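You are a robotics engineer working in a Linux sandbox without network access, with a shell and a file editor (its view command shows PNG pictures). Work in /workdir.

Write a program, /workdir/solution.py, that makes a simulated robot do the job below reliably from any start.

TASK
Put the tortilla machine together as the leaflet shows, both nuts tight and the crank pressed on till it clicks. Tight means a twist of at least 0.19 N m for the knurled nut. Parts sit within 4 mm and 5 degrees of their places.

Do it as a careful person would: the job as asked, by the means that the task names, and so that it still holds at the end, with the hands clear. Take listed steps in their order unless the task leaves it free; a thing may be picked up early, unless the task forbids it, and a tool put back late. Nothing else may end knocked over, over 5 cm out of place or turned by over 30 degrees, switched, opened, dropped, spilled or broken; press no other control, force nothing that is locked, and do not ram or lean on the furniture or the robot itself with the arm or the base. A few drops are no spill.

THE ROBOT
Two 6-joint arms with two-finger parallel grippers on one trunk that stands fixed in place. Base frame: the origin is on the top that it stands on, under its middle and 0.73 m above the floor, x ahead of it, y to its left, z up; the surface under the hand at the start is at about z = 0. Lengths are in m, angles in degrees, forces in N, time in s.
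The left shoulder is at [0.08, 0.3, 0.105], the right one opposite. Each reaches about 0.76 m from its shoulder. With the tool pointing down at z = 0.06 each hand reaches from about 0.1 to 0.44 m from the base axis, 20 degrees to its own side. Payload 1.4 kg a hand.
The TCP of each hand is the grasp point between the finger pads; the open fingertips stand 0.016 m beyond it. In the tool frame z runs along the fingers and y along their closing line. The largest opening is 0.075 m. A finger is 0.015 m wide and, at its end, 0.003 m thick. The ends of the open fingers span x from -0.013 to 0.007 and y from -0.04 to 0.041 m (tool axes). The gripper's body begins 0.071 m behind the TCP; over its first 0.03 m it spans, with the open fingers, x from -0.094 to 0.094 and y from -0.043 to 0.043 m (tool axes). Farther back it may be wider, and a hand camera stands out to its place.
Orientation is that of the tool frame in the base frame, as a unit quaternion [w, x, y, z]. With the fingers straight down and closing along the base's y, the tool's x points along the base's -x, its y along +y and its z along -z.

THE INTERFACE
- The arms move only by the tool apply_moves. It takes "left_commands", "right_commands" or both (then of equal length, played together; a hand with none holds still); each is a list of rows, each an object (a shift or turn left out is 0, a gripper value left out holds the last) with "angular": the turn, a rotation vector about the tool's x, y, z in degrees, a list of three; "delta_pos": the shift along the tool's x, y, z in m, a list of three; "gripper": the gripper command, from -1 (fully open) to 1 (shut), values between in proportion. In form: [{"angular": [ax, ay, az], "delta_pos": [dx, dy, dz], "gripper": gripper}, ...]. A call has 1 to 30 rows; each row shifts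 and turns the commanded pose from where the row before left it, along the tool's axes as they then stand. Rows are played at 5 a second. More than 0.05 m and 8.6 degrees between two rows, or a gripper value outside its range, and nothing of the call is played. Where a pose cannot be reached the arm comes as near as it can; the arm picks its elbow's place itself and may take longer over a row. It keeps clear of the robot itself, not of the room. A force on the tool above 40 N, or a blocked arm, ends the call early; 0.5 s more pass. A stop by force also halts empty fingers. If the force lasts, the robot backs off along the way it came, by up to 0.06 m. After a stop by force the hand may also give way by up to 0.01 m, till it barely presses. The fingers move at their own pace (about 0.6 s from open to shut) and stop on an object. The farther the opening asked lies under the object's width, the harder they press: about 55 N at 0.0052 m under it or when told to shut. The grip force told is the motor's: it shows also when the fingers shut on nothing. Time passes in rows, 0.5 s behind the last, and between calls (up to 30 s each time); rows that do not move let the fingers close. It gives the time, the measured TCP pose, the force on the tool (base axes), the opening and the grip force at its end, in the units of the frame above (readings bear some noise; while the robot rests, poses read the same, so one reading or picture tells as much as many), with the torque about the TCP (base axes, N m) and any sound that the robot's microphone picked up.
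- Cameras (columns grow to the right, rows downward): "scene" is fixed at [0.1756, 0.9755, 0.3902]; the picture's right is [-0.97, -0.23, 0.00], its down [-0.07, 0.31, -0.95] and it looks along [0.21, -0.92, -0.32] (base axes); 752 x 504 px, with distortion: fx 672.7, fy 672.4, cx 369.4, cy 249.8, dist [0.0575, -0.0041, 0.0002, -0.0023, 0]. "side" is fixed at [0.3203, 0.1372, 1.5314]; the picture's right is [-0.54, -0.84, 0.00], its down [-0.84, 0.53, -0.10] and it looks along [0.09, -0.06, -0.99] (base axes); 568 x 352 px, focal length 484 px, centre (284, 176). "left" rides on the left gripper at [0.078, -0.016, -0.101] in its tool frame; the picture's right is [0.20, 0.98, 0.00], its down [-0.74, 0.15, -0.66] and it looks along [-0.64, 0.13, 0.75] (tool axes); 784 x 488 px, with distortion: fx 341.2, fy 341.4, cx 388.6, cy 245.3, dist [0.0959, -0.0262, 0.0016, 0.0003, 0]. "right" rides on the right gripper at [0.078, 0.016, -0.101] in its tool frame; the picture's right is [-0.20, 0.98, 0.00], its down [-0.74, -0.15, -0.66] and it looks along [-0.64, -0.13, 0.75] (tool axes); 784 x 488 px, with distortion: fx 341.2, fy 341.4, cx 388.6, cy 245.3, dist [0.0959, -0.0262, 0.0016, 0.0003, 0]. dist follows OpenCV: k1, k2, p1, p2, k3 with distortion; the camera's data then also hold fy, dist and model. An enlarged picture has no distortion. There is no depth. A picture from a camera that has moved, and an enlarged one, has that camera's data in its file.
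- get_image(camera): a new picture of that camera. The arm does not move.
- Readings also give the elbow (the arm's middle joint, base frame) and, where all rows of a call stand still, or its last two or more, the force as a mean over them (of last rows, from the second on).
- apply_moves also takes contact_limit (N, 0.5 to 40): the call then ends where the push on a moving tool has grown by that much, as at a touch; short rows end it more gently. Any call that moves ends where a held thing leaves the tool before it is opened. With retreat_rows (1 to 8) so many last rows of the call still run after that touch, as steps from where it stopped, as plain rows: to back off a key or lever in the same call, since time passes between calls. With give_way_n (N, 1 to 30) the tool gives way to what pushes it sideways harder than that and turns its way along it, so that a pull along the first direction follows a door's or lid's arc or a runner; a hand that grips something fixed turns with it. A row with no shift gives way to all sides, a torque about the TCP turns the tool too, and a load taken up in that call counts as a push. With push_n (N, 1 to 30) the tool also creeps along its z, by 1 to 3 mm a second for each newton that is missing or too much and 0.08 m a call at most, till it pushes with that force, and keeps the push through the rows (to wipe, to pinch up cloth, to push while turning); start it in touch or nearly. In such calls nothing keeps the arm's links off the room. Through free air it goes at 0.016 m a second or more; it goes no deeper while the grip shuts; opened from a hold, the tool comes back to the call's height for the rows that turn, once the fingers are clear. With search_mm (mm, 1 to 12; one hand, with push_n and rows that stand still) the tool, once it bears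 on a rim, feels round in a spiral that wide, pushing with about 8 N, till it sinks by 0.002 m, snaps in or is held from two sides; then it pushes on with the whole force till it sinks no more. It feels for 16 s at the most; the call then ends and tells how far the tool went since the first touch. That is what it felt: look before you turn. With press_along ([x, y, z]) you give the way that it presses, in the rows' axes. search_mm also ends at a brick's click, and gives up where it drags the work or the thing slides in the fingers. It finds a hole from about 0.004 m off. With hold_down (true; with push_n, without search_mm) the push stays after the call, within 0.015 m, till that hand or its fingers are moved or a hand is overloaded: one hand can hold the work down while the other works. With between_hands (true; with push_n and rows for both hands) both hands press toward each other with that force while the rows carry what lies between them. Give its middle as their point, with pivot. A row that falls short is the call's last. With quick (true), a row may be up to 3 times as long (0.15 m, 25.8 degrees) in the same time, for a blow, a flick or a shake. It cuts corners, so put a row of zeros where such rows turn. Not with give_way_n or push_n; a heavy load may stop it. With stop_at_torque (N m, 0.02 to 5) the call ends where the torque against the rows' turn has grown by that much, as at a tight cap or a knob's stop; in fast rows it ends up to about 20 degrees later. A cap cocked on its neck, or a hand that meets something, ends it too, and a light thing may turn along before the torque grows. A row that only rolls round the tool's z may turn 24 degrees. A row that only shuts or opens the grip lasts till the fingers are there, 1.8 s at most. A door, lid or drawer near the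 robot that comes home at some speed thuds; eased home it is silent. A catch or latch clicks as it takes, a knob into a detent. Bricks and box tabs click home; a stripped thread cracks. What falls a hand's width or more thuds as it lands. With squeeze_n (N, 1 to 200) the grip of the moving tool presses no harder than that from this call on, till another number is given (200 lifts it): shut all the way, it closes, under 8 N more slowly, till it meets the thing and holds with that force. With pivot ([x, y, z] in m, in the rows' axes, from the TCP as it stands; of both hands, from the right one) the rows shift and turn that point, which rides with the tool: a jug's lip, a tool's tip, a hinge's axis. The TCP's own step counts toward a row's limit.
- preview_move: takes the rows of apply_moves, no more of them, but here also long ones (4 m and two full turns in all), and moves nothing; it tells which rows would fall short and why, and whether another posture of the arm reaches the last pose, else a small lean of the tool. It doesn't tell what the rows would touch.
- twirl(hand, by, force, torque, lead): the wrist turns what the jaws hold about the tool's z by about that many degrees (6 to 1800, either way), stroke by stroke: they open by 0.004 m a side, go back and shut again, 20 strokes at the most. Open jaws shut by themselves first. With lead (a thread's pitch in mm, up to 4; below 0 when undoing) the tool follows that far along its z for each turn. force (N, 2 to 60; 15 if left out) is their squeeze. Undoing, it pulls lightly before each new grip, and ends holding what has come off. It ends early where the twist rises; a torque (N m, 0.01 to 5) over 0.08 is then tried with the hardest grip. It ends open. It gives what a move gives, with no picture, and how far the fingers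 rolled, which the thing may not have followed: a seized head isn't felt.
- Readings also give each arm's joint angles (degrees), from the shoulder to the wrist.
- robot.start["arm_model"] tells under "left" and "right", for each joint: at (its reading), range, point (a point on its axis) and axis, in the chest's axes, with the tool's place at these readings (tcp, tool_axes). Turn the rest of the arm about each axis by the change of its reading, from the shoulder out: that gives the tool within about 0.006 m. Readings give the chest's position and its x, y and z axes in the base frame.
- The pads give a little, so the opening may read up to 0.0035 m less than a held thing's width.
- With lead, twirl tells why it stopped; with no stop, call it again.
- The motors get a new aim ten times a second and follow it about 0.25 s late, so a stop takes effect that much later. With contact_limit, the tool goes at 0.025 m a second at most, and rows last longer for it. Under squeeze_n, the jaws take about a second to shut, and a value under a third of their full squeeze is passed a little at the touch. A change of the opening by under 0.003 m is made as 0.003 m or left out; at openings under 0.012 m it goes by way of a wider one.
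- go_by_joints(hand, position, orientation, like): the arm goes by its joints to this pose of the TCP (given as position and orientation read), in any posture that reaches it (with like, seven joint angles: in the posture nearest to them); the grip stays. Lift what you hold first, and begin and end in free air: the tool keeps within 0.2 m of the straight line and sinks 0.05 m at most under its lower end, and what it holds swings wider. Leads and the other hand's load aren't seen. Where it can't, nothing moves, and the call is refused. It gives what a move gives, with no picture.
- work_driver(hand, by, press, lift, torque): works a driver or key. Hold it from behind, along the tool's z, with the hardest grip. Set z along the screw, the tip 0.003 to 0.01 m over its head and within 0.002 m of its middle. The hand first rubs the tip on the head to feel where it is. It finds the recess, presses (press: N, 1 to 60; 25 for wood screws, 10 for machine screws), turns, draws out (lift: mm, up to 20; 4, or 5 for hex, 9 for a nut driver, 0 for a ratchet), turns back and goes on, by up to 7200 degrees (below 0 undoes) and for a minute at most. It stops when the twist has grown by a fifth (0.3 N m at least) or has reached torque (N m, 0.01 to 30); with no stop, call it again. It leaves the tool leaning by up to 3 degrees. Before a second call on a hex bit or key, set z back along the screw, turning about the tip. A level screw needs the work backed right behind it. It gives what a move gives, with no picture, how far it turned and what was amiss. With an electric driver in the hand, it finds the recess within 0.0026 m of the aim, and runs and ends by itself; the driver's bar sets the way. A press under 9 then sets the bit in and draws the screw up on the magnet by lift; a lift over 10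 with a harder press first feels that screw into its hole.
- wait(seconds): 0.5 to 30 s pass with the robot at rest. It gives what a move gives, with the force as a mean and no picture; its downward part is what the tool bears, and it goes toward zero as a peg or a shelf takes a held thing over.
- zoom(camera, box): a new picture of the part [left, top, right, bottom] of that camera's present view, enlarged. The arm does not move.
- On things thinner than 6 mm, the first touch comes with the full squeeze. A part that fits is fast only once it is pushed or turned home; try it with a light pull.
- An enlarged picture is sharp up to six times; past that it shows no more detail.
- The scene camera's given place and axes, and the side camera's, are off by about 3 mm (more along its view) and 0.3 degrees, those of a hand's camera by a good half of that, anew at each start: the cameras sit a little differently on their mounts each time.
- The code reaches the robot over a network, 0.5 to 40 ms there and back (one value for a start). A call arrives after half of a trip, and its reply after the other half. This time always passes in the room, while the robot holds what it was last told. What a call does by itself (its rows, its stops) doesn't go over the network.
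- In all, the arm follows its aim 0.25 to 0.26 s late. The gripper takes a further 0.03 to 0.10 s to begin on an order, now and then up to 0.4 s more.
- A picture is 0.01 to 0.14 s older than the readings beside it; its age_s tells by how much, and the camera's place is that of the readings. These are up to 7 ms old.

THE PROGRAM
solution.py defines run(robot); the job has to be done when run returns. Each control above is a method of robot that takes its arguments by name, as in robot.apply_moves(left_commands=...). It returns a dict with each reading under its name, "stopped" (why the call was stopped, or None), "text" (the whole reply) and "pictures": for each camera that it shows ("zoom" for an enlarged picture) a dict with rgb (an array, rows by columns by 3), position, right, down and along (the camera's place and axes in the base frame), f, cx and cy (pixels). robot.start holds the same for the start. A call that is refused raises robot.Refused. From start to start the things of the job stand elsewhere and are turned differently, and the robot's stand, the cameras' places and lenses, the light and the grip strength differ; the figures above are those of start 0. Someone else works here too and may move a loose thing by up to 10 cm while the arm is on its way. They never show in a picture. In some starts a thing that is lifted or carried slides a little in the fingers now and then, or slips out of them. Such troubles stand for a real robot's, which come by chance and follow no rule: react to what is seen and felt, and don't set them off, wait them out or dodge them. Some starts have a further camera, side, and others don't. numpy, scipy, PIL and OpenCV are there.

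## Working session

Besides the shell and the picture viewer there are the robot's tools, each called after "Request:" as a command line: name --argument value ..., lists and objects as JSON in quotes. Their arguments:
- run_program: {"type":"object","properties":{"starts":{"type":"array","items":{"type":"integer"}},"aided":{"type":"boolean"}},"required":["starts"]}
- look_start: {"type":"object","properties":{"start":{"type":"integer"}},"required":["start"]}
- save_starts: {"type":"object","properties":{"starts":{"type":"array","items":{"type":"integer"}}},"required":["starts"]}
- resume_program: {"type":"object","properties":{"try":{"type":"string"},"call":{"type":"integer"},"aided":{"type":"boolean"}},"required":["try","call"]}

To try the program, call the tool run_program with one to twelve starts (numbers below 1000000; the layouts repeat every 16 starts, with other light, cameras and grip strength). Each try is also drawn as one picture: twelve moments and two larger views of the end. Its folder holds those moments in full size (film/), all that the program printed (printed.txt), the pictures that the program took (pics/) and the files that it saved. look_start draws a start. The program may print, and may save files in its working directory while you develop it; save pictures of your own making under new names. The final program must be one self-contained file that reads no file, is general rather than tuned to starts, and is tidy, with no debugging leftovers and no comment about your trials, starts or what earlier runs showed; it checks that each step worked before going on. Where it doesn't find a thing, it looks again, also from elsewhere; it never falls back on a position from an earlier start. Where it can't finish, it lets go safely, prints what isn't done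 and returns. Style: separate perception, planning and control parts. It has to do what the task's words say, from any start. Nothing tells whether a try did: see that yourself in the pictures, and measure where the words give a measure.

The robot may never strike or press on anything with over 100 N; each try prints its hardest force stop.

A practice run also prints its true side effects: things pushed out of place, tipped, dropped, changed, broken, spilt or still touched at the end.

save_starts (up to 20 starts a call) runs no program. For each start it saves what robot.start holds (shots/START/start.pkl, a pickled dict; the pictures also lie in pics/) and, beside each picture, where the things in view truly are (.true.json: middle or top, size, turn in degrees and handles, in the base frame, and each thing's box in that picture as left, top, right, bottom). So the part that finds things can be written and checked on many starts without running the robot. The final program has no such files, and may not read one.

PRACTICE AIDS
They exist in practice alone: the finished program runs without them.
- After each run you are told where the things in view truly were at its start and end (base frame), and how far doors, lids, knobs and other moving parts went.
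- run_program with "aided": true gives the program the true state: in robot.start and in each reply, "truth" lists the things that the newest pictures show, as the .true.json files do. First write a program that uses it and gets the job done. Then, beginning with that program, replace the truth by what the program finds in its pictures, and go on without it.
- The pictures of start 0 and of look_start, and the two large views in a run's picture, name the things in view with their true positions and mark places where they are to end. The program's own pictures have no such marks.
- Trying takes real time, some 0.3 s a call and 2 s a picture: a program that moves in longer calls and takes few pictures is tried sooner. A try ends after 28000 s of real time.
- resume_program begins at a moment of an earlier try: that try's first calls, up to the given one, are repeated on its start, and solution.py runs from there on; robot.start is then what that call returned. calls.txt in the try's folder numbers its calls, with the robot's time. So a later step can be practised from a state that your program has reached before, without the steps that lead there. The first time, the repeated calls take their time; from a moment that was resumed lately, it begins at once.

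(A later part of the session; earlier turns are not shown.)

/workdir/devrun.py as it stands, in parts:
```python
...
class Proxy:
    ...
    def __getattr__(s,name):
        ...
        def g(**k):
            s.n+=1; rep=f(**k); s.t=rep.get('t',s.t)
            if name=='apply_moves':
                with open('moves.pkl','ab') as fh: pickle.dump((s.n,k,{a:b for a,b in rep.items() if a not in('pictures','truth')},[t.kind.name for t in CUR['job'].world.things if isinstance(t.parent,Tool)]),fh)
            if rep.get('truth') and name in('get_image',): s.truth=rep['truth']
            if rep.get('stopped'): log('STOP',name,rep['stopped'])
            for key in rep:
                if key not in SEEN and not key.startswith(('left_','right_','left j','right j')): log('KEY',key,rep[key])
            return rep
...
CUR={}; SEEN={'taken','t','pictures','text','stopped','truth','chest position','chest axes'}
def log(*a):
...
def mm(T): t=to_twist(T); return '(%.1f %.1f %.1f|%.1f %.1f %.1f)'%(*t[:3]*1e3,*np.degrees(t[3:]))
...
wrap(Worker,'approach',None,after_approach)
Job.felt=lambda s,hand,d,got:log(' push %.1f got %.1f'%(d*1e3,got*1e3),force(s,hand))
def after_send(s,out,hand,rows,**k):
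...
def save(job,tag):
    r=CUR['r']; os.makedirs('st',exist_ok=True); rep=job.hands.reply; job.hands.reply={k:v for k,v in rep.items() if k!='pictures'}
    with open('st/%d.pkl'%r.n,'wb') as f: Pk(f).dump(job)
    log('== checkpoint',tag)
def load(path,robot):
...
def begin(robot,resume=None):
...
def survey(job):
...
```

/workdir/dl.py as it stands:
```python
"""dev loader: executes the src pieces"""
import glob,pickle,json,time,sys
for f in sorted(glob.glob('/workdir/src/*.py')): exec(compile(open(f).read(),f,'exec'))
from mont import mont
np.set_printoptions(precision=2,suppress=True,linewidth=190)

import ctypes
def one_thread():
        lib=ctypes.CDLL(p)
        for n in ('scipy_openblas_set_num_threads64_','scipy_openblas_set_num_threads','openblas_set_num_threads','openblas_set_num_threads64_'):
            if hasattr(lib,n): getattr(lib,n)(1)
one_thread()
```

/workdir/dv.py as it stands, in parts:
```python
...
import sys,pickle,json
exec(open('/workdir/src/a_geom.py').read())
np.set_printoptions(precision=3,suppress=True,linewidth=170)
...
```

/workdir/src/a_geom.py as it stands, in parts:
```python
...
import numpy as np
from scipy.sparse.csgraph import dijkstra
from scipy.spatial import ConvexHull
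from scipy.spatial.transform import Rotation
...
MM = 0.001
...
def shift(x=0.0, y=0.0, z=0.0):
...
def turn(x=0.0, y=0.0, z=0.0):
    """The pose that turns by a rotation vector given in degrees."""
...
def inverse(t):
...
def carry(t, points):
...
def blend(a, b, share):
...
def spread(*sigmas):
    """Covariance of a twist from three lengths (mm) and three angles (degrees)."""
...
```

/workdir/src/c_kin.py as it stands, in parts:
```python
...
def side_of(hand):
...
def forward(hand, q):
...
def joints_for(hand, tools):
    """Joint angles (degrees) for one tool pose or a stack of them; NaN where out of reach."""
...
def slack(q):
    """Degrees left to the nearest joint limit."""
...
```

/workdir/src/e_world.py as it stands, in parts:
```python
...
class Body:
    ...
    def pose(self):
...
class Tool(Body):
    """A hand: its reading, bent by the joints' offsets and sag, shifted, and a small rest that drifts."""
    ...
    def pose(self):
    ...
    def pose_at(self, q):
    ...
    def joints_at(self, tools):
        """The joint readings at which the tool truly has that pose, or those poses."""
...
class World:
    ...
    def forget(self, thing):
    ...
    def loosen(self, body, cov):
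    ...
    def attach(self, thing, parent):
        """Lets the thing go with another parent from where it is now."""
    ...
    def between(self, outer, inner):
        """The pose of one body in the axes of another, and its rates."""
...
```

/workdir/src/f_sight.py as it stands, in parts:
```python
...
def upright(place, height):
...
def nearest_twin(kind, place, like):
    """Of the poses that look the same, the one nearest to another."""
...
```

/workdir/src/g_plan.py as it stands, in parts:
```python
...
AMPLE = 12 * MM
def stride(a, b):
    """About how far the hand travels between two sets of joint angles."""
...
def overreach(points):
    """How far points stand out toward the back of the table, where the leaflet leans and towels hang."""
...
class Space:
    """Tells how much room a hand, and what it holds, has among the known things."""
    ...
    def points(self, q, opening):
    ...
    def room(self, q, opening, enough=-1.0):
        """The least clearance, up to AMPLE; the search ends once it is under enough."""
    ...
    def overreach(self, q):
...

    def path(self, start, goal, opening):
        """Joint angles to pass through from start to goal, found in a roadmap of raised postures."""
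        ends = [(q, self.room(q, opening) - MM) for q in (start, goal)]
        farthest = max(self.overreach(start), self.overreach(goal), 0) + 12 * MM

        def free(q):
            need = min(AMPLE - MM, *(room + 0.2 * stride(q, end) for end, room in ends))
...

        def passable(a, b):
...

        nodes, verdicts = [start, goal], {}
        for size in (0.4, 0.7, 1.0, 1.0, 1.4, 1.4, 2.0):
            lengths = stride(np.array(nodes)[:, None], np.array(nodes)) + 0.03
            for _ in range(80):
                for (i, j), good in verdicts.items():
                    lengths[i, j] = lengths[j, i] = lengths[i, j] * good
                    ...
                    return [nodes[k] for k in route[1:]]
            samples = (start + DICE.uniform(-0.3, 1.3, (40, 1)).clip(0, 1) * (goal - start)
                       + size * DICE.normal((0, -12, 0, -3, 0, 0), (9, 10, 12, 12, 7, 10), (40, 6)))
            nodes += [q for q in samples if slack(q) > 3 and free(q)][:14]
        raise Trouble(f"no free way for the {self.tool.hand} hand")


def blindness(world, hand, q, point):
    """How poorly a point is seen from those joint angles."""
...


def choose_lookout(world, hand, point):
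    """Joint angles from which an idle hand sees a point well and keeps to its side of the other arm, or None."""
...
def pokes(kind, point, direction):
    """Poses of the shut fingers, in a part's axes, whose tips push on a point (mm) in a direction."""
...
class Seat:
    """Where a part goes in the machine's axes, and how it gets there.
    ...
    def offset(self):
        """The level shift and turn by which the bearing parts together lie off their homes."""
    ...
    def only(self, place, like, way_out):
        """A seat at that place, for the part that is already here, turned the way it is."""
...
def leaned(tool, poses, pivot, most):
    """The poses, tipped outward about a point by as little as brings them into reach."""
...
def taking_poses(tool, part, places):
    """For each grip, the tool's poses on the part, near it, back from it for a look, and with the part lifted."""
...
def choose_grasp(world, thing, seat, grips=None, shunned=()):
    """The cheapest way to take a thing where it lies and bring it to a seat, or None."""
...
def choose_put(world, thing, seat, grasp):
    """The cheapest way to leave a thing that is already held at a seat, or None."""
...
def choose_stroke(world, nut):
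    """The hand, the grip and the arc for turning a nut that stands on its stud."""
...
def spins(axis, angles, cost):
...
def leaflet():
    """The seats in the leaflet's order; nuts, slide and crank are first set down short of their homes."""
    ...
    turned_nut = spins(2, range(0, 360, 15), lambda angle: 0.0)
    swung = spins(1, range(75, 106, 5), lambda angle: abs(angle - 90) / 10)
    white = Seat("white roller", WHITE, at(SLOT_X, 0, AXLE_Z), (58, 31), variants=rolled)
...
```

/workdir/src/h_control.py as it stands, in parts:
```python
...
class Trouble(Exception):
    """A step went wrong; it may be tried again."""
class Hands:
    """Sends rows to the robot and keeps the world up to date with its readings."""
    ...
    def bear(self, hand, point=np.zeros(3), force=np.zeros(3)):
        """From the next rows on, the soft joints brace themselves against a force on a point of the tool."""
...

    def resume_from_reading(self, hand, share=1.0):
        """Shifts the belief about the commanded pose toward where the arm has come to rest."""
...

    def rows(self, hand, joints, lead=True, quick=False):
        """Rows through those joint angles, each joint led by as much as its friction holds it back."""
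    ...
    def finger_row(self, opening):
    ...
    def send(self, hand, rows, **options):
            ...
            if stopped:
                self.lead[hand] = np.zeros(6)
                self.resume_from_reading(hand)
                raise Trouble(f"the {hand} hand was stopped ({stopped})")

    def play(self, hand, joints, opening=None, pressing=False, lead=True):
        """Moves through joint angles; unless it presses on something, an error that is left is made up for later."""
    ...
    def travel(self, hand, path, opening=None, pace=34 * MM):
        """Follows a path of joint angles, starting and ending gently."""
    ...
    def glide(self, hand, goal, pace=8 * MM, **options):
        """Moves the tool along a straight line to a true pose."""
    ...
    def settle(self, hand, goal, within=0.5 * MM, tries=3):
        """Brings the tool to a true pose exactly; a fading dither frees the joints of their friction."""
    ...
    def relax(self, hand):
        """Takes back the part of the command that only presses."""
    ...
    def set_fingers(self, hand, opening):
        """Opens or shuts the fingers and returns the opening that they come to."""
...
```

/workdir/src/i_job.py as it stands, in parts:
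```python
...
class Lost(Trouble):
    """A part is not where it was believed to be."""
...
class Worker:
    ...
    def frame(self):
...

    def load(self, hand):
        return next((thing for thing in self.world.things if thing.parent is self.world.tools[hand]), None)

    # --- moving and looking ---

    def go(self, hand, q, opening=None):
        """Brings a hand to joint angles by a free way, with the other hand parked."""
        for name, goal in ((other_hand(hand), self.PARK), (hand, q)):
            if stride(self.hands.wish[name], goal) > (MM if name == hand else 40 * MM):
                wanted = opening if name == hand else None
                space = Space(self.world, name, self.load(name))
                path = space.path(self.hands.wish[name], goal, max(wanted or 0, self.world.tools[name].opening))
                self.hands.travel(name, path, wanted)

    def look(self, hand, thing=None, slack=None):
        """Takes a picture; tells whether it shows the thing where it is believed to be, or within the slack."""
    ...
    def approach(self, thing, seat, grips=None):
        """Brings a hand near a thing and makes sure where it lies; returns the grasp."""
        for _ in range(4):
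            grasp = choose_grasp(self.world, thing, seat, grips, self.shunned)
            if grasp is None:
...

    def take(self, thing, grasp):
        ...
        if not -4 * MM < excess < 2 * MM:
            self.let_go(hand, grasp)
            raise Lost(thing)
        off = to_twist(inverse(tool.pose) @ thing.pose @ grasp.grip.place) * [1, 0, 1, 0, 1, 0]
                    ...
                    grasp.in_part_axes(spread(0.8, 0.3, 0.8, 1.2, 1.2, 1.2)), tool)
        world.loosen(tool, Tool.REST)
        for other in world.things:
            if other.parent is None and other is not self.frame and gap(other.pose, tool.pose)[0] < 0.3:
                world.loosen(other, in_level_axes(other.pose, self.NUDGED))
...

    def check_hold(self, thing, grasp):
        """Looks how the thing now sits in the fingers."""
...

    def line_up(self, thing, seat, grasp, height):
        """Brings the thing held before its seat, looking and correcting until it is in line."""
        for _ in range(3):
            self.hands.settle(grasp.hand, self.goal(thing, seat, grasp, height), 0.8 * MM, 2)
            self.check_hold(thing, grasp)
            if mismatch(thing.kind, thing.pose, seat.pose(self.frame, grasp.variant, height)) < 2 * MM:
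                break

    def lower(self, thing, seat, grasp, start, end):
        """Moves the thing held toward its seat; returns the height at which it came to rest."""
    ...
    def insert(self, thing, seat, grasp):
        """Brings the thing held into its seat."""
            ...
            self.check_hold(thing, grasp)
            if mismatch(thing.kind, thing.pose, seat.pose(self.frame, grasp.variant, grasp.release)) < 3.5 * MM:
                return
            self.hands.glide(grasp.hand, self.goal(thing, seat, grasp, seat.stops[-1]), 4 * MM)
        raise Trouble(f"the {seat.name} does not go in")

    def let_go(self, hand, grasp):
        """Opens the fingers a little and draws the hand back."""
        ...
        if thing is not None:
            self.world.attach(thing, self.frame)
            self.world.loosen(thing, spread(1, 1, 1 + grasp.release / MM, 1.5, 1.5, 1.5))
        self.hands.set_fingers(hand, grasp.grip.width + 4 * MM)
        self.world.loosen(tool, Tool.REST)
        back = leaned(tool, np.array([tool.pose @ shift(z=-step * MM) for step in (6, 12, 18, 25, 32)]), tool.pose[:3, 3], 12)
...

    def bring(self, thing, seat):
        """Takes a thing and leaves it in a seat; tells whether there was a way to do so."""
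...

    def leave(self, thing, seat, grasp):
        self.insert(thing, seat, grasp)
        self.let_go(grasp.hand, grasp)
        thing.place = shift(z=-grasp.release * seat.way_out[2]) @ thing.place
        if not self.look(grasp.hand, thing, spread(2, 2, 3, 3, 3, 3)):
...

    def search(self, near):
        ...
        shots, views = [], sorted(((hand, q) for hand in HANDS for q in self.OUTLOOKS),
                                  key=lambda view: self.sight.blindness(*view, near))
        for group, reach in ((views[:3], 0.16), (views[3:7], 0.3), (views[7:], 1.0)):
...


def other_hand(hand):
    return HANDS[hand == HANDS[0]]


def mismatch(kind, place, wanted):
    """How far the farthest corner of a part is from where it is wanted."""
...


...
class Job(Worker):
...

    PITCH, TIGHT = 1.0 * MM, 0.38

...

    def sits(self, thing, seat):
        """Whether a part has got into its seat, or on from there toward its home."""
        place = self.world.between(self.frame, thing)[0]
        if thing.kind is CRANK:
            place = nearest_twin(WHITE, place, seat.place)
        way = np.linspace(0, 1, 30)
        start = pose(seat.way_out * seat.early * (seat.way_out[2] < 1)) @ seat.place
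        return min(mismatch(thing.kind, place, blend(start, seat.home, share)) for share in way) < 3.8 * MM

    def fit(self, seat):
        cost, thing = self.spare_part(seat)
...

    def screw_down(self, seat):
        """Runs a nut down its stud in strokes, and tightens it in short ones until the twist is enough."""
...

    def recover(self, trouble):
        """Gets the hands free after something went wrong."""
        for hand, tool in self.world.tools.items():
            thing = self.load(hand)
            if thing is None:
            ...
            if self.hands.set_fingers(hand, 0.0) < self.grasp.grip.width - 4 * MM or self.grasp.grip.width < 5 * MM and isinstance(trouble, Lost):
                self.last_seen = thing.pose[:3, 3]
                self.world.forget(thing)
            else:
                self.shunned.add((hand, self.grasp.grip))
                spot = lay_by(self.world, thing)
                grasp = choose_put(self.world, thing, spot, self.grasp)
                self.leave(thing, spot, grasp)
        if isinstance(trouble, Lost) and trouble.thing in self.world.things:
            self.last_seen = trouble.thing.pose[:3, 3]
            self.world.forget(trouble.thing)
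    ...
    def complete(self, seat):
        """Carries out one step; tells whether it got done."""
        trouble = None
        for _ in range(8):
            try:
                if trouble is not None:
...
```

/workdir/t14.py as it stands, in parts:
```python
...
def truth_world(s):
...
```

```bash
cd /workdir && python - <<'E'
def sub(path,old,new,count=1):
    s=open(path).read()
    assert s.count(old)>=1,(path,old[:60])
    open(path,'w').write(s.replace(old,new,count))
sub('src/h_control.py','''                self.lead[hand] = np.zeros(6)
                self.resume_from_reading(hand)
''','''                self.lead[hand], self.wish[hand] = np.zeros(6), self.world.tools[hand].q
                self.aim[hand] = forward(hand, self.wish[hand])
''')
sub('src/h_control.py','def resume_from_reading(self, hand, share=1.0):','def resume_from_reading(self, hand, share):')
J='src/i_job.py'
sub(J,'''    def load(self, hand):
        return next((thing for thing in self.world.things if thing.parent is self.world.tools[hand]), None)

''','')
sub(J,'''    def go(self, hand, q, opening=None):
        """Brings a hand to joint angles by a free way, with the other hand parked."""
        for name, goal in ((other_hand(hand), self.PARK), (hand, q)):
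            if stride(self.hands.wish[name], goal) > (MM if name == hand else 40 * MM):
                wanted = opening if name == hand else None
                space = Space(self.world, name, self.load(name))
                path = space.path(self.hands.wish[name], goal, max(wanted or 0, self.world.tools[name].opening))
                self.hands.travel(name, path, wanted)
''','''    def move(self, hand, q, opening=None):
        """Brings a hand to joint angles by a free way."""
        space, widest = Space(self.world, hand, self.world.load(hand)), max(opening or 0, self.world.tools[hand].opening)
        self.hands.travel(hand, space.path(self.hands.wish[hand], q, widest), opening)

    def go(self, hand, q, opening=None):
        """Parks the other hand, and moves this one."""
        if stride(self.hands.wish[other_hand(hand)], self.PARK) > 40 * MM:
            self.move(other_hand(hand), self.PARK)
        self.move(hand, q, opening)
''')
sub(J,'''        world.loosen(tool, Tool.REST)
        for other''','''        world.loosen(tool, Tool.REST)
        hands.bear(hand, carry(thing.place, thing.kind.shape.centre), -thing.kind.weight * EZ)
        for other''')
sub(J,'''    def line_up(self, thing, seat, grasp, height):
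        """Brings the thing held before its seat, looking and correcting until it is in line."""
        for _ in range(3):
            self.hands.settle(grasp.hand, self.goal(thing, seat, grasp, height), 0.8 * MM, 2)
            self.check_hold(thing, grasp)
            if mismatch(thing.kind, thing.pose, seat.pose(self.frame, grasp.variant, height)) < 2 * MM:
                break
''','''    def post_lookout(self, hand, thing):
        """Brings the idle hand to where its camera sees a thing from the other side; tells whether it could."""
        q = choose_lookout(self.world, hand, carry(thing.pose, thing.kind.shape.centre))
        if q is not None:
            self.move(hand, q, 0.0)
        return q is not None

    def line_up(self, thing, seat, grasp, watched):
        """Brings the thing held before its seat, looking and correcting until it is in line."""
        for _ in range(3):
            self.hands.settle(grasp.hand, self.goal(thing, seat, grasp, seat.stops[-1]), 0.8 * MM, 2)
            self.check_hold(thing, grasp)
            if watched:
                self.world.loosen(self.world.tools[grasp.hand], Tool.REST / 2)
                self.look(other_hand(grasp.hand), thing)
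            if mismatch(thing.kind, thing.pose, seat.pose(self.frame, grasp.variant, seat.stops[-1])) < seat.play:
                break
''')
sub(J,'''        for _ in range(3):
            self.line_up(thing, seat, grasp, seat.stops[-1])
            height = self.lower(thing, seat, grasp, seat.stops[-1], grasp.release - MM)
            for _ in range(3):
                if height < grasp.release + 2 * MM or not''','''        watched = False
        for _ in range(4):
            self.line_up(thing, seat, grasp, watched)
            height = self.lower(thing, seat, grasp, seat.stops[-1], grasp.release - MM)
            for _ in range(3):
                if height < grasp.release + seat.play or not''')
sub(J,'''seat.pose(self.frame, grasp.variant, grasp.release)) < 3.5 * MM:
                return
            self.hands.glide(grasp.hand, self.goal(thing, seat, grasp, seat.stops[-1]), 4 * MM)
''','''seat.pose(self.frame, grasp.variant, grasp.release)) < seat.play + 1.5 * MM:
                return
            self.hands.glide(grasp.hand, self.goal(thing, seat, grasp, seat.stops[-1]), 4 * MM)
            watched = watched or self.post_lookout(other_hand(grasp.hand), thing)
''')
sub(J,'''            self.let_go(hand, grasp)
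            raise Lost(thing)''','''            self.let_go(hand, thing, grasp.grip)
            raise Lost(thing)''')
s=open(J).read()
a=s.index('    def let_go('); b=s.index('    def bring(')
s=s[:a]+'''    def let_go(self, hand, thing, grip):
        """Opens the fingers as far as there is room, and draws the hand back."""
        tool, space = self.world.tools[hand], Space(self.world, hand, without=[thing])
        openings = [grip.width + spare * MM for spare in (11, 8, 6)]
        opening = next((wide for wide in openings if space.room(tool.q, wide) > 1.5 * MM), grip.width + 4 * MM)
        self.hands.bear(hand)
        self.hands.play(hand, [self.hands.wish[hand]] * 4, opening, pressing=True)
        self.world.loosen(tool, Tool.REST)
        self.withdraw(hand)

    def withdraw(self, hand):
        tool = self.world.tools[hand]
        back = np.array([tool.pose @ shift(z=-step * MM) for step in (6, 12, 18, 25, 32)])
        self.hands.play(hand, tool.joints_at(leaned(tool, back, tool.pose[:3, 3], 12)))

'''+s[b:]
s=s.replace('''        self.let_go(grasp.hand, grasp)
        thing.place = shift''','''        self.world.attach(thing, self.frame)
        self.world.loosen(thing, spread(1, 1, 1 + grasp.release / MM, 1.5, 1.5, 1.5))
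        self.let_go(grasp.hand, thing, grasp.grip)
        thing.place = shift''')
s=s.replace("self.sight.blindness(*view, near))","blindness(self.world, *view, near * [1, 1, 0]))")
s=s.replace('''def other_hand(hand):
    return HANDS[hand == HANDS[0]]


''','')
s=s.replace("PITCH, TIGHT = 1.0 * MM, 0.38","PITCH, SNUG, TIGHT = 1.0 * MM, 0.2, 0.38")
a=s.index('    def sits('); b=s.index('    def fit(')
s=s[:a]+'''    def sits(self, thing, seat):
        """Whether a part has got into its seat, or on from there toward its home."""
        place = inverse(seat.offset()) @ self.world.between(self.frame, thing)[0]
        if thing.kind is CRANK:
            place = nearest_twin(WHITE, place, seat.place)
        start = pose(seat.way_out * seat.early * (seat.way_out[2] < 1)) @ seat.place
        return min(mismatch(thing.kind, place, blend(start, seat.home, share)) for share in np.linspace(0, 1, 30)) < 4.5 * MM

'''+s[b:]
a=s.index('    def screw_down('); b=s.index('    def recover(')
s=s[:a]+'''    def straighten(self, seat):
        """Sets a bar straight on its wall by gripping it where it should lie."""
        bar, hands = seat.part, self.hands
        level = seat.lie() @ inverse(seat.home)
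        there = seat.only(seat.home, shift(level[0, 3]) @ seat.home @ inverse(seat.lie()) @ bar.place, EZ)
        grasp = self.approach(bar, there)
        if grasp is None:
            return
        goal = there.pose(self.frame, grasp.variant) @ grasp.grip.place
        hands.glide(grasp.hand, goal, 4 * MM)
        hands.settle(grasp.hand, goal)
        self.look(grasp.hand, bar)
        hands.settle(grasp.hand, there.pose(self.frame, grasp.variant) @ grasp.grip.place)
        hands.set_fingers(grasp.hand, 0.0)
        self.let_go(grasp.hand, bar, grasp.grip)
        bar.place = there.place @ grasp.variant
        self.world.loosen(bar, self.ASKEW)
        self.look(grasp.hand, bar, 4 * self.ASKEW)

    def screw_down(self, seat, bar_seat, picky):
        """Runs a nut down its stud until it is tight; if picky, it gives up just before when the bar lies askew."""
        nut, hands = seat.part, self.hands
        hand, grip, arc = choose_stroke(self.world, nut)
        tool, opening, twist = self.world.tools[hand], grip.width + 7 * MM, 0.0
        if len(arc) < 6:
            raise Trouble("there is no room to turn the nut")

        def poses(angles, rise):
            return np.array([upright(nut.pose, nut.pose[2, 3] + rise) @ turn(z=angle) @ grip.place for angle in angles])

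        def stroke(fingers, *legs):
            joints = tool.joints_at(np.vstack(legs))
            hands.send(hand, [hands.finger_row(wanted) for wanted in fingers] + hands.rows(hand, joints, quick=True) + [{}],
                       quick=True)
            return hands.reply[hand + "_wrist_torque"][2]

        start = poses(arc[:1], 0)
        self.go(hand, tool.joints_at(leaned(tool, start @ shift(z=-22 * MM), start[0, :3, 3], 12)[0]), opening)
        for count in range(30):
            height = (nut.place - seat.home)[2, 3]
            if count % 3 == 0 or picky and height < 2.2 * MM:
                self.world.loosen(bar_seat.part, self.ASKEW / 4)
                if not self.look(hand, nut, spread(1, 1, 2, 2, 2, 0.1)):
                    raise Lost(nut)
                self.world.loosen(nut, spread(0.05, 0.05, 0.6, 0.1, 0.1, 0.01))
                height = (nut.place - seat.home)[2, 3]
            if picky and height < 2.2 * MM and askew(bar_seat) > self.STRAIGHT:
                self.withdraw(hand)
                return False
            if count == 0:
                hands.glide(hand, poses(arc[:1], 0)[0], 5 * MM)
            done = 0
            while done < len(arc) - 1:
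                length = len(arc) if height > 1.4 * MM else 4 if twist > self.SNUG else 8
                twist = stroke([0.0] * (done == 0), poses(arc[done:done + length + 1][::-2][::-1], -0.6 * MM))
                done += length
                if twist > self.TIGHT and height < 2.5 * MM:
                    hands.relax(hand)
                    self.let_go(hand, nut, grip)
                    return True
            nut.place = shift(z=-min(self.PITCH * np.ptp(arc) / 360, max(height, 0))) @ nut.place
            stroke([opening], poses(arc[-1:], 4 * MM), poses(arc[::-3], 8 * MM), poses(arc[:1], 8 * MM),
                   poses(arc[:1], 4 * MM), poses(arc[:1], 0))
            hands.resume_from_reading(hand, 0.4)
        raise Trouble("the nut does not get tight")

    def tighten(self, seat):
        bar_seat = min((other for other in self.seats if other.kind is BAR), key=lambda other: gap(other.home, seat.home)[0])
        for corrections_left in (2, 1, 0):
            if self.screw_down(seat, bar_seat, picky=corrections_left > 0):
                return
            self.straighten(bar_seat)

    def push(self, seat, point, direction, forces=()):
        """Pushes a part to its home with the shut fingers, and then with each of the forces."""
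        thing, hands = seat.part, self.hands
        home = seat.only(seat.home, pose(seat.home[:3, 3], thing.place[:3, :3]), -direction)
        grasp = self.approach(thing, home, pokes(thing.kind, point, direction))
        if grasp is None:
            raise Trouble(f"there is no room to push the {seat.name}")
        hand, tool, way = grasp.hand, self.world.tools[grasp.hand], self.frame.pose[:3, :3] @ direction
        start = thing.pose @ grasp.grip.place
        length = (home.pose(self.frame, grasp.variant) - thing.pose)[:3, 3] @ way
        hands.settle(hand, pose(-4 * MM * way) @ start, MM, 1)
        for depth in np.linspace(0, length + 3 * MM, 2 + int(length / (5 * MM))):
            hands.glide(hand, pose(depth * way) @ start, 2.5 * MM, pressing=True)
            self.felt(hand, depth, (tool.pose - start)[:3, 3] @ way)
            if depth - (tool.pose - start)[:3, 3] @ way > 4 * MM:
                break
        for force in forces:
            hands.bear(hand, carry(inverse(grasp.grip.place), np.array(point) * MM), -force * way)
            hands.play(hand, [tool.q] * 3, pressing=True, lead=False)
            self.felt(hand, force * MM, (tool.pose - start)[:3, 3] @ way)
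        hands.bear(hand)
        hands.relax(hand)
        thing.place = pose(direction * ((tool.pose - start)[:3, 3] @ way)) @ thing.place
        self.world.loosen(thing, spread(2, 2, 1, 1, 1, 1))
        hands.glide(hand, pose(-5 * MM * way) @ tool.pose, 4 * MM)
        self.withdraw(hand)
        if not self.look(hand, thing, spread(5, 5, 2, 3, 3, 3)):
            raise Lost(thing)

    def felt(self, *a):
        pass

    def step(self, seat):
        if seat.part is None:
            self.fit(seat)
        if seat.kind is NUT:
            self.tighten(seat)
        elif seat.kind is SLIDE:
            self.push(seat, (-61.8, 0, 17), EX)
        elif seat.kind is CRANK:
            self.push(seat, (0, -26, 0), EY, (4, 8, 12, 16, 20, 24, 28))

'''+s[b:]
s=s.replace("    PITCH, SNUG, TIGHT = 1.0 * MM, 0.2, 0.38\n","    PITCH, SNUG, TIGHT = 1.0 * MM, 0.2, 0.38\n    ASKEW, STRAIGHT = spread(0.5, 1, 0.1, 0.2, 0.05, 2), 1.1 * MM\n")
s=s.replace("thing = self.load(hand)","thing = self.world.load(hand)")
s=s.replace('''                self.last_seen = thing.pose[:3, 3]
                self.world.forget(thing)
            else:''','''                self.last_seen = thing.pose[:3, 3]
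                self.world.forget(thing)
                self.hands.bear(hand)
            else:''')
s=s.replace('''                grasp = choose_put(self.world, thing, spot, self.grasp)
''','''                grasp = choose_put(self.world, thing, spot, self.grasp)
                if grasp is None:
                    raise Trouble(f"there is no place to set the {thing.kind.name} down")
''')
s=s.replace("for _ in range(8):\n            try:","for _ in range(4):\n            try:")
s=s.replace('''def mismatch(kind, place, wanted):''','''def askew(seat):
    """How far the holes for the hopper's pins in a bar lie to the side of where they belong."""
    holes = np.array([[-40, 0, 26.7], [40, 0, 26.7]]) * MM
    return np.abs(carry(seat.lie(), holes) - carry(seat.home, holes))[:, 1].max()


def mismatch(kind, place, wanted):''')
open(J,'w').write(s)
# harness
sub('devrun.py',"Job.felt=lambda s,hand,d,got:log(' push %.1f got %.1f'%(d*1e3,got*1e3),force(s,hand))","Job.felt=lambda s,hand,d,got:log(' push %.1f got %.1f'%(d*1e3,got*1e3),force(s,hand),np.round(joints_for(hand,s.hands.aim[hand])-s.world.tools[hand].q,1))\nwrap(Job,'straighten',lambda s,seat:log('straighten from %.1f'%(askew(seat)*1e3),mm(seat.part.place)),lambda s,out,seat:log('straightened %.1f'%(askew(seat)*1e3),mm(seat.part.place)))\nwrap(Worker,'post_lookout',None,lambda s,out,hand,thing:log(' lookout',out,np.round(s.world.tools[hand].q)))")
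sub('devrun.py',"            if rep.get('stopped'):","            if any(w in rep.get('text','').lower() for w in('click','sound','thud','crack','hear')): log('SOUND',[l for l in rep['text'].split('\\n') if any(w in l.lower() for w in('click','sound','thud','crack','hear'))])\n            if s.t>CUR.get('limit',1500): raise SystemError('time limit')\n            if rep.get('stopped'):")
sub('devrun.py',"    log('== checkpoint',tag)","    import resource; log('== checkpoint',tag,'cpu %.0f'%time.process_time(),'mem %.0f'%(resource.getrusage(0).ru_maxrss/1e3))")
E
cat > solution.py <<'E'
import sys; sys.path.insert(0,'/workdir')
from devrun import *
@guarded
def run(robot):
    job=begin(robot); survey(job); CUR['limit']=800
    for seat in job.seats:
        if seat.kind in (NUT,GUARD): continue
        ok=job.complete(seat); save(job,seat.name+(' done' if ok else ' FAILED'))
        if seat.kind is BAR and ok: job.straighten(seat); save(job,'straight')
        if not ok and any(job.world.load(h) for h in HANDS): break
E
python -m pyflakes --version 2>/dev/null; timeout 200 python t14.py 3 8 2>&1 | cut -c1-200
```

```text
start 3
  white roller l c0.2 rel0.0 w46 at [-1  7  4] z [ 0.2  0.  -1. ] [ 0.2 -0.  -1. ] sl 12 28 room 9.4 6.9 over -112 3 0s
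  blue roller  l c5.3 rel6.0 w46 at [-6  5  8] z [ 0.6  0.2 -0.8] [ 0.6  0.2 -0.8] sl 12 37 room 2.5 4.1 over -202 3 1s
  bearing bar  l c1.0 rel1.5 w18 at [-4  0 29] z [ 0.3  0.  -0.9] [ 0.3  0.  -0.9] sl 49 23 room 11.2 4.9 over -30 2 0s
  bearing bar  l c0.9 rel1.5 w18 at [ 3  0 30] z [ 0.  -0.2 -1. ] [ 0.2 -0.  -1. ] sl 25 22 room 6.3 4.4 over -24 2 0s
  nut          l c0.9 rel0.0 w25 at [-2 -1 21] z [ 0.1 -0.3 -0.9] [ 0.3  0.1 -0.9] sl 24 15 room 4.4 10.3 over -184 2 0s
  nut          l c0.6 rel0.0 w25 at [ 0  0 21] z [-0.1 -0.2 -1. ] [-0.  -0.2 -1. ] sl 28 11 room 4.9 10.8 over -68 2 0s
  gear guard   l c6.8 rel0.0 w12 at [-41  -4 104] z [-0.   0.3 -0.9] [ 0.3  0.  -0.9] sl 7 30 room 12.0 0.9 over -9 2 1s
  hopper       l c2.5 rel0.0 w3 at [-35 -12  48] z [ 0.  -0.6 -0.8] [ 0.  -0.6 -0.8] sl 31 35 room 12.0 12.0 over -2 2 0s
  lid          r c1.7 rel0.0 w25 at [-1  6 34] z [ 0.6 -0.1 -0.8] [-0.1  0.6 -0.8] sl 55 22 room 12.0 12.0 over 2 3 0s
  slide        r c2.6 rel9.0 w6 at [-59  -3  28] z [-0.   0.2 -1. ] [ 0.   0.2 -1. ] sl 37 30 room 12.0 5.0 over -132 2 0s
  push         r c2.8 rel0.0 w0 at [-74   1  27] z [ 0.5  0.1 -0.8] [ 0.5  0.1 -0.8] sl 45 50 room 12.0 10.8 over -305  0s
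   direct None via [154. -67.] 0
  free spot    r c0.5 rel0.0 w20 at [  0 -13  10] z [-0.  0. -1.] [ 0.  0. -1.] sl 32 36 room 5.0 5.0 over -87  1s
   crank NONE
start 8
  white roller l c0.2 rel0.0 w46 at [-1  8  4] z [ 0.2 -0.2 -1. ] [ 0.2 -0.2 -1. ] sl 17 34 room 8.4 12.0 over -117 3 0s
  blue roller  l c4.8 rel4.5 w46 at [-6  7  8] z [ 0.6 -0.  -0.8] [ 0.6 -0.  -0.8] sl 14 44 room 2.8 3.5 over -206 3 0s
  bearing bar  l c1.2 rel0.0 w18 at [-5  0 28] z [ 0.5  0.  -0.9] [ 0.5  0.  -0.9] sl 58 28 room 12.0 4.8 over -56 2 0s
  bearing bar  l c0.9 rel1.5 w18 at [-3  0 30] z [ 0.2  0.  -1. ] [ 0.2  0.  -1. ] sl 33 20 room 12.0 4.4 over -12 3 0s
  nut          l c1.0 rel0.0 w25 at [-2  0 21] z [ 0.  -0.3 -0.9] [-0.1 -0.3 -0.9] sl 21 12 room 4.4 10.3 over -174 2 0s
  nut          l c0.6 rel0.0 w25 at [ 0  0 21] z [-0.  -0.2 -1. ] [ 0.2  0.1 -1. ] sl 28 10 room 4.9 10.8 over -102 2 0s
  gear guard   l c6.6 rel3.0 w12 at [-39  -4 105] z [ 0.   0.2 -1. ] [ 0.2  0.  -1. ] sl 6 21 room 12.0 1.6 over -14 2 1s
  hopper       r c3.2 rel0.0 w3 at [ -6 -50  48] z [ 0.6 -0.1 -0.8] [ 0.6  0.  -0.8] sl 58 34 room 12.0 2.7 over 3 2 0s
  lid          r c4.1 rel0.0 w25 at [-1  6 34] z [ 0.6 -0.3 -0.8] [-0.1  0.6 -0.8] sl 64 22 room 12.0 12.0 over 41 3 0s
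  slide        r c2.6 rel9.0 w6 at [-59  -3  28] z [ 0.   0.2 -1. ] [ 0.   0.2 -1. ] sl 38 35 room 12.0 5.0 over -101 NOPATH 0s
  push         r c2.8 rel0.0 w0 at [-74   1  27] z [ 0.5  0.1 -0.8] [ 0.5  0.1 -0.8] sl 50 55 room 12.0 10.8 over -305  0s
   direct None via [154. -67.] 0
  free spot    r c0.5 rel0.0 w20 at [  0 -13  10] z [ 0.  0. -1.] [ 0.  0. -1.] sl 35 36 room 5.0 5.0 over -70  0s
   crank NONE
```

```bash
cd /workdir && python - <<'E'
def sub(path,old,new,count=1):
    s=open(path).read()
    assert s.count(old)>=1,(path,old[:60])
    open(path,'w').write(s.replace(old,new,count))
sub('src/g_plan.py','swung = spins(1, range(75, 106, 5), lambda angle: abs(angle - 90) / 10)','swung = spins(1, range(-30, 211, 15), lambda angle: abs(angle - 90) / 90)')
sub('src/g_plan.py','''            nodes += [q for q in samples if slack(q) > 3 and free(q)][:14]
''','''            raised = np.array([shift(z=size * rise) @ self.tool.pose_at(q) for q in (start, goal) for rise in (0.05, 0.11)])
            nodes += [q for q in np.r_[self.tool.joints_at(raised), samples] if slack(q) > 3 and free(q)][:16]
''')
E
cat > t20.py <<'E'
from t14 import *
w=truth_world(8); frame=w.all(FRAME)[0]; used=[]
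for seat in leaflet():
    th=[t for t in w.all(seat.kind) if t not in used][0]; used.append(th)
    if seat.kind is not SLIDE: 
        if seat.kind is not CRANK: th.place=seat.pose(frame,np.eye(4))
        continue
    g=choose_grasp(w,th,seat); tool=w.tools[g.hand]
    L=taking_poses(tool,th.pose,g.grip.place[None])[0,3]; Q=seat.pose(frame,g.variant,seat.stops[0])@g.grip.place
    th.parent,th.place=tool,inverse(g.grip.place); sp=Space(w,g.hand,th); a,b=tool.joints_at(L),tool.joints_at(Q)
    print(a,b,sp.room(a,.006),sp.room(b,.006),L[:3,3],Q[:3,3])
    for s in np.linspace(0,1,11): print('%.1f'%(sp.room(a+s*(b-a),.006)*1e3),end=' ')
    for k in range(6):
        t0=time.time()
        try: print(len(sp.path(a,b,.006)),end='')
        except Trouble: print('NO',end='')
        print(' %.1fs'%(time.time()-t0))
E
python t20.py
```

```text
[ 34.25   1.4  116.04  56.19  82.27 -50.32] [ 77.53  16.6  101.78  51.84  87.85 -12.28] 0.012 0.00959999999985563 [ 0.29 -0.16  0.06] [0.14 0.03 0.05]
12.0 3.4 -5.4 -6.4 -6.8 -5.9 -5.7 -5.8 -5.9 -5.2 9.6 NO 1.1s
NO 1.2s
NO 1.3s
NO 1.3s
NO 1.2s
NO 1.4s
```

```bash
cd /workdir && python - <<'E'
s=open('src/g_plan.py').read()
a=s.index('            samples = (start + DICE'); b=s.index('        raise Trouble(f"no free way')
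s=s[:a]+'''            nodes += itertools.islice(filter(free, self.waypoints(start, goal, size)), 16)
'''+s[b:]
s=s.replace('''    def path(self, start, goal, opening):
        """Joint angles to pass through from start to goal, found in a roadmap of raised postures."""''','''    def waypoints(self, start, goal, size):
        """Postures at random about the way: half with the joints drawn in, half with the tool raised and shifted."""
        ends, count = (self.tool.pose_at(start), self.tool.pose_at(goal)), 40
        drawn_in = (start + DICE.uniform(-0.3, 1.3, (count, 1)).clip(0, 1) * (goal - start)
                    + size * DICE.normal((0, -12, 0, -3, 0, 0), (9, 10, 12, 12, 7, 10), (count, 6)))
        raised = np.array([blend(*ends, share) for share in DICE.uniform(-0.5, 1.5, count).clip(0, 1)])
        raised[:, :2, 3] = ends[0][:2, 3] + DICE.uniform(-0.5, 1.5, (count, 2)).clip(0, 1) * (ends[1] - ends[0])[:2, 3]
        raised[:, :3, 3] += size * DICE.normal((-0.01, 0, 0.06), (0.02, 0.02, 0.04), (count, 3))
        postures = DICE.permutation(np.r_[drawn_in, self.tool.joints_at(raised)])
        return postures[slack(postures) > 3]

    def path(self, start, goal, opening):
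        """Joint angles to pass through from start to goal, found in a roadmap that grows until there is a way."""''')
s=s.replace("for size in (0.4, 0.7, 1.0, 1.0, 1.4, 1.4, 2.0):","for size in (0.4, 0.7, 1.0, 1.0, 0.7, 1.4, 1.4, 2.0, 1.0, 1.0):")
s=s.replace("            for _ in range(80):\n","            for _ in range(150):\n")
open('src/g_plan.py','w').write(s)
E
python t20.py; timeout 550 python t14.py 0 1 2 3 4 5 6 7 8 9 10 11 12 13 14 15 > v/t14.txt 2>&1; grep -c . v/t14.txt; grep -n "NO\|direct" v/t14.txt | cut -c1-150; awk '{print $(NF-1)}' v/t14.txt | sort | uniq -c | sort -rn | head
```

```text
[ 34.25   1.4  116.04  56.19  82.27 -50.32] [ 77.53  16.6  101.78  51.84  87.85 -12.28] 0.012 0.00959999999985563 [ 0.29 -0.16  0.06] [0.14 0.03 0.05]
12.0 3.4 -5.4 -6.4 -6.8 -5.9 -5.7 -5.8 -5.9 -5.2 9.6 4 0.7s
2 0.6s
4 0.4s
2 0.2s
3 0.3s
3 0.7s
224
67:  slide        r c2.6 rel9.0 w6 at [-59  -3  28] z [ 0.   0.2 -1. ] [ 0.   0.2 -1. ] sl 36 38 room 12.0 5.0 over -100 NOPATH 0s
95:  slide        r c2.6 rel9.0 w6 at [-59  -3  28] z [-0.   0.2 -1. ] [ 0.   0.2 -1. ] sl 15 39 room 12.0 5.0 over -94 NOPATH 0s
207:  slide        r c3.2 rel12.0 w6 at [-59  -2  28] z [-0.  0. -1.] [ 0.  0. -1.] sl 14 30 room 12.0 5.0 over -134 NOPATH 0s
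221:  slide        r c2.6 rel9.0 w6 at [-59  -3  28] z [-0.   0.2 -1. ] [ 0.   0.2 -1. ] sl 34 38 room 12.0 5.0 over -97 NOPATH 0s
     84 2
     65 3
     16 start
     12 4
     10 1
     10 -305
      8 -36
      4 NOPATH
      3 -44
      3 -40
```

```bash
cd /workdir && grep -n start v/t14.txt | tr '\n' ' '; sed -i 's/truth_world(8)/truth_world(int(sys.argv[1]))/' t20.py && python t20.py 4 && python t20.py 14
```

```text
1:start 0 15:start 1 29:start 2 43:start 3 57:start 4 71:start 5 85:start 6 99:start 7 113:start 8 127:start 9 141:start 10 155:start 11 169:start 12 183:start 13 197:start 14 211:start 15 [ 21.03  -6.01 123.08  58.35  81.1  -62.62] [ 75.49   6.42 114.17  49.72  87.51 -14.29] 0.012 0.00959999999985671 [ 0.29 -0.23  0.06] [ 0.14 -0.02  0.05]
12.0 12.0 -0.6 -4.0 -5.6 -5.6 -6.6 -5.1 -5.4 -4.6 9.6 4 0.2s
3 0.6s
2 1.9s
3 0.8s
3 0.7s
4 0.2s
[  -6.35  -15.8   131.92   63.88   90.   -103.35] [ 74.52   5.34 116.23  58.43  90.   -15.48] 0.012 0.009599999999862163 [ 0.26 -0.37  0.06] [ 0.14 -0.07  0.05]
12.0 12.0 12.0 12.0 -4.9 -5.3 -6.9 -5.4 -5.2 -5.6 9.6 NO 3.1s
4 3.0s
NO 3.6s
3 3.0s
NO 3.4s
NO 3.5s
```

```bash
cd /workdir && python - <<'E'
s=open('src/g_plan.py').read()
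s=s.replace('''        postures = DICE.permutation(np.r_[drawn_in, self.tool.joints_at(raised)])
''','''        exits = np.array([shift(0, aside * side_of(self.tool.hand), up) @ end for end in ends
                          for aside, up in size * np.array([(0, 0.1), (0.25, 0.06)])])
        postures = np.r_[self.tool.joints_at(exits), DICE.permutation(np.r_[drawn_in, self.tool.joints_at(raised)])]
''').replace('"""Postures at random about the way: half with the joints drawn in, half with the tool raised and shifted."""','"""Postures above and beside the ends, and at random about the way, with the joints drawn in or the tool raised."""')
s=s.replace("for size in (0.4, 0.7, 1.0, 1.0, 0.7, 1.4, 1.4, 2.0, 1.0, 1.0):","for size in (0.4, 0.7, 1.0, 0.6, 0.85, 1.4, 1.2, 2.0, 0.5, 1.1):")
open('src/g_plan.py','w').write(s)
E
python t20.py 14; python t20.py 15;  python t20.py 6; python t20.py 3
```

```text
[  -6.35  -15.8   131.92   63.88   90.   -103.35] [ 74.52   5.34 116.23  58.43  90.   -15.48] 0.012 0.009599999999862163 [ 0.26 -0.37  0.06] [ 0.14 -0.07  0.05]
12.0 12.0 12.0 12.0 -4.9 -5.3 -6.9 -5.4 -5.2 -5.6 9.6 NO 3.2s
NO 3.3s
NO 3.1s
NO 2.9s
NO 2.8s
NO 3.1s
[ 20.16  -5.33 122.43  60.43  80.31 -75.63] [ 75.49   6.42 114.17  49.72  87.51 -14.29] 0.012 0.00959999999985671 [ 0.29 -0.23  0.06] [ 0.14 -0.02  0.05]
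12.0 12.0 -4.0 -8.0 -4.8 -5.8 -5.2 -5.6 -6.0 -5.6 9.6 4 0.2s
NO 3.1s
NO 3.0s
NO 3.2s
4 0.2s
NO 2.9s
[  -4.41   -6.32  123.31   65.18   80.24 -102.59] [ 72.68  -3.93 124.76  49.61  87.04 -17.07] 0.012 0.009599999999857979 [ 0.3  -0.33  0.06] [ 0.14 -0.07  0.05]
12.0 12.0 12.0 1.8 -4.1 -5.9 -6.3 -5.5 -5.2 -5.4 9.6 NO 3.0s
NO 3.3s
NO 2.8s
NO 2.7s
NO 2.9s
NO 2.6s
[ 33.94  -6.92 123.89  57.84  81.43 -58.67] [ 79.08  27.12  87.08  55.98  88.11 -10.76] 0.012 0.009599999999854811 [ 0.26 -0.18  0.06] [0.14 0.08 0.05]
12.0 12.0 12.0 12.0 3.4 -6.0 -5.9 -5.9 -5.3 -5.0 9.6 2 0.3s
2 0.4s
3 0.2s
2 0.2s
2 0.4s
2 0.2s
```

```bash
cd /workdir && cat >> t20.py <<'E'
    for d in ((0,0,0.04),(0,0,0.1),(0,-0.1,0.024),(0,-0.25,0.06),(0,-0.15,0.0)):
        c=tool.joints_at(shift(*d)@Q); print(d,c.round(),[round(sp.room(b+s*(c-b),.006)*1e3) for s in np.linspace(0,1,11)])
    c=tool.joints_at(shift(0,-0.1,0.024)@Q)
    pts,m=sp.points(c,.006)
    for shape,back,mid in sp.things:
        d=-shape.depth(carry(back,pts))-m
        if d.min()<0.015: print(mid,d.min()*1e3,pts[d.argmin()],d.argmin(),len(pts))
E
sed -i 's/for k in range(6)/for k in range(1)/' t20.py; python t20.py 6
```

```text
[  -4.41   -6.32  123.31   65.18   80.24 -102.59] [ 72.68  -3.93 124.76  49.61  87.04 -17.07] 0.012 0.009599999999857979 [ 0.3  -0.33  0.06] [ 0.14 -0.07  0.05]
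12.0 12.0 12.0 1.8 -4.1 -5.9 -6.3 -5.5 -5.2 -5.4 9.6 NO 3.2s
(0, 0, 0.04) [ 73.  -6. 117.  59.  87. -17.] [10, 12, 12, 12, 12, 12, 12, 12, 12, 12, 12]
(0, 0, 0.1) [ 73.  -6. 104.  73.  87. -17.] [10, 12, 12, 12, 12, 12, 12, 12, 12, 12, 12]
(0, -0.1, 0.024) [ 62. -27. 136.  62.  85. -28.] [10, 12, 12, 12, 12, 12, 9, 2, -5, -10, -13]
(0, -0.25, 0.06) [ -5. -45. 134.  92.  80. -95.] [10, -5, -6, -5, -6, 12, 12, 0, -7, -7, -7]
(0, -0.15, 0.0) [ 51. -38. 146.  64.  84. -39.] [10, 12, 10, 8, 7, 0, -4, -10, -12, -15, -17]
[ 0.06 -0.3   0.08] -12.506830836108897 [ 0.11 -0.28  0.15] 751 1594
```

```bash
cd /workdir && python - <<'E'
s=open('src/g_plan.py').read()
a=s.index('    def waypoints('); b=s.index('def blindness(')
s=s[:a]+'''    def waypoints(self, start, goal):
        """Postures above the ends, and then at random ever wider about the way."""
        ends = self.tool.pose_at(start), self.tool.pose_at(goal)
        yield from self.tool.joints_at(np.array([shift(z=rise) @ end for rise in (0.04, 0.09) for end in ends]))
        for size in np.linspace(0.4, 2.5, 500):
            share = np.clip(DICE.uniform(-0.3, 1.3), 0, 1)
            yield start + share * (goal - start) + size * DICE.normal((0, -9, -3, -3, 0, 0), (9, 10, 12, 12, 7, 14))

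    def path(self, start, goal, opening):
        """Joint angles to pass through from start to goal: two trees grow from the ends until they meet."""
        ends = [(q, self.room(q, opening) - MM) for q in (start, goal)]
        farthest = max(self.overreach(start), self.overreach(goal), 0) + 12 * MM

        def free(q):
            need = min(AMPLE - MM, *(room + 0.2 * stride(q, end) for end, room in ends))
            return self.room(q, opening, need) >= need and self.overreach(q) < farthest

        def steps(a, b):
            return np.linspace(a, b, 2 + int(stride(a, b) / (7 * MM)))[1:]

        def grow(tree, target):
            route = min(tree, key=lambda route: stride(route[-1], target))
            way = steps(route[-1], target)
            reached = len(list(itertools.takewhile(free, way)))
            if reached == len(way) or reached > 2:
                tree.append(route + [target if reached == len(way) else way[reached * 3 // 4]])
            return reached == len(way)

        def shortened(route):
            points = [q for a, b in zip(route, route[1:]) for q in np.linspace(a, b, 3, False)] + route[-1:]
            kept = [0]
            while kept[-1] < len(points) - 1:
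                kept.append(next((k for k in range(len(points) - 1, kept[-1] + 1, -1)
                                  if all(map(free, DICE.permutation(steps(points[kept[-1]], points[k]))))), kept[-1] + 1))
            return [points[k] for k in kept]

        trees = [[start]], [[goal]]
        if all(map(free, DICE.permutation(steps(start, goal)))):
            return [goal]
        for count, target in enumerate(self.waypoints(start, goal)):
            near, far = trees[count % 2], trees[1 - count % 2]
            size = len(near)
            if slack(target) > 3:
                grow(near, target)
            if len(near) > size and grow(far, near[-1][-1]):
                return shortened(shortened(trees[1][-1] + trees[0][-1][-2::-1])[::-1])[1:]
        raise Trouble(f"no free way for the {self.tool.hand} hand")


'''+s[b:]
open('src/g_plan.py','w').write(s)
s=open('src/a_geom.py').read().replace('from scipy.sparse.csgraph import dijkstra\n',''); open('src/a_geom.py','w').write(s)
s=open('t20.py').read(); s=s[:s.index('    for d in ((0')].replace('range(1)','range(6)').replace("try: print(len(sp.path(a,b,.006)),end='')","try: p=sp.path(a,b,.006); print(len(p),'%.2f/%.2f'%(sum(stride(x,y) for x,y in zip([a]+p,p)),stride(a,b)),end='')").replace("print(' %.1fs'%(time.time()-t0))","print(' %.1fs;'%(time.time()-t0),end=' ')"); open('t20.py','w').write(s)
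E
for s in 6 14 15 8; do python t20.py $s | tail -1; echo; done
```

```text
12.0 12.0 12.0 1.8 -4.1 -5.9 -6.3 -5.5 -5.2 -5.4 9.6 3 0.89/0.55 1.1s; 4 0.88/0.55 1.4s; 3 0.84/0.55 0.9s; 4 0.82/0.55 1.1s; 4 0.87/0.55 1.0s; 3 0.79/0.55 1.5s; 
12.0 12.0 12.0 12.0 -4.9 -5.3 -6.9 -5.4 -5.2 -5.6 9.6 4 0.80/0.59 1.2s; 4 0.82/0.59 0.9s; 3 0.84/0.59 1.3s; 4 0.78/0.59 1.0s; 3 1.16/0.59 1.2s; 4 0.83/0.59 1.1s; 
12.0 12.0 -4.0 -8.0 -4.8 -5.8 -5.2 -5.6 -6.0 -5.6 9.6 4 0.59/0.40 0.9s; 4 0.53/0.40 0.5s; 4 0.70/0.40 0.8s; 4 0.71/0.40 1.2s; 3 0.77/0.40 1.2s; 3 0.77/0.40 1.1s; 
12.0 3.4 -5.4 -6.4 -6.8 -5.9 -5.7 -5.8 -5.9 -5.2 9.6 3 0.57/0.31 0.7s; 4 0.61/0.31 0.7s; 3 0.59/0.31 0.6s; 5 0.67/0.31 0.9s; 4 0.63/0.31 0.6s; 4 0.54/0.31 0.9s; 
```

```bash
cd /workdir && timeout 300 python t14.py 6 14 2>&1 | grep -c NO
```

```text
0
```

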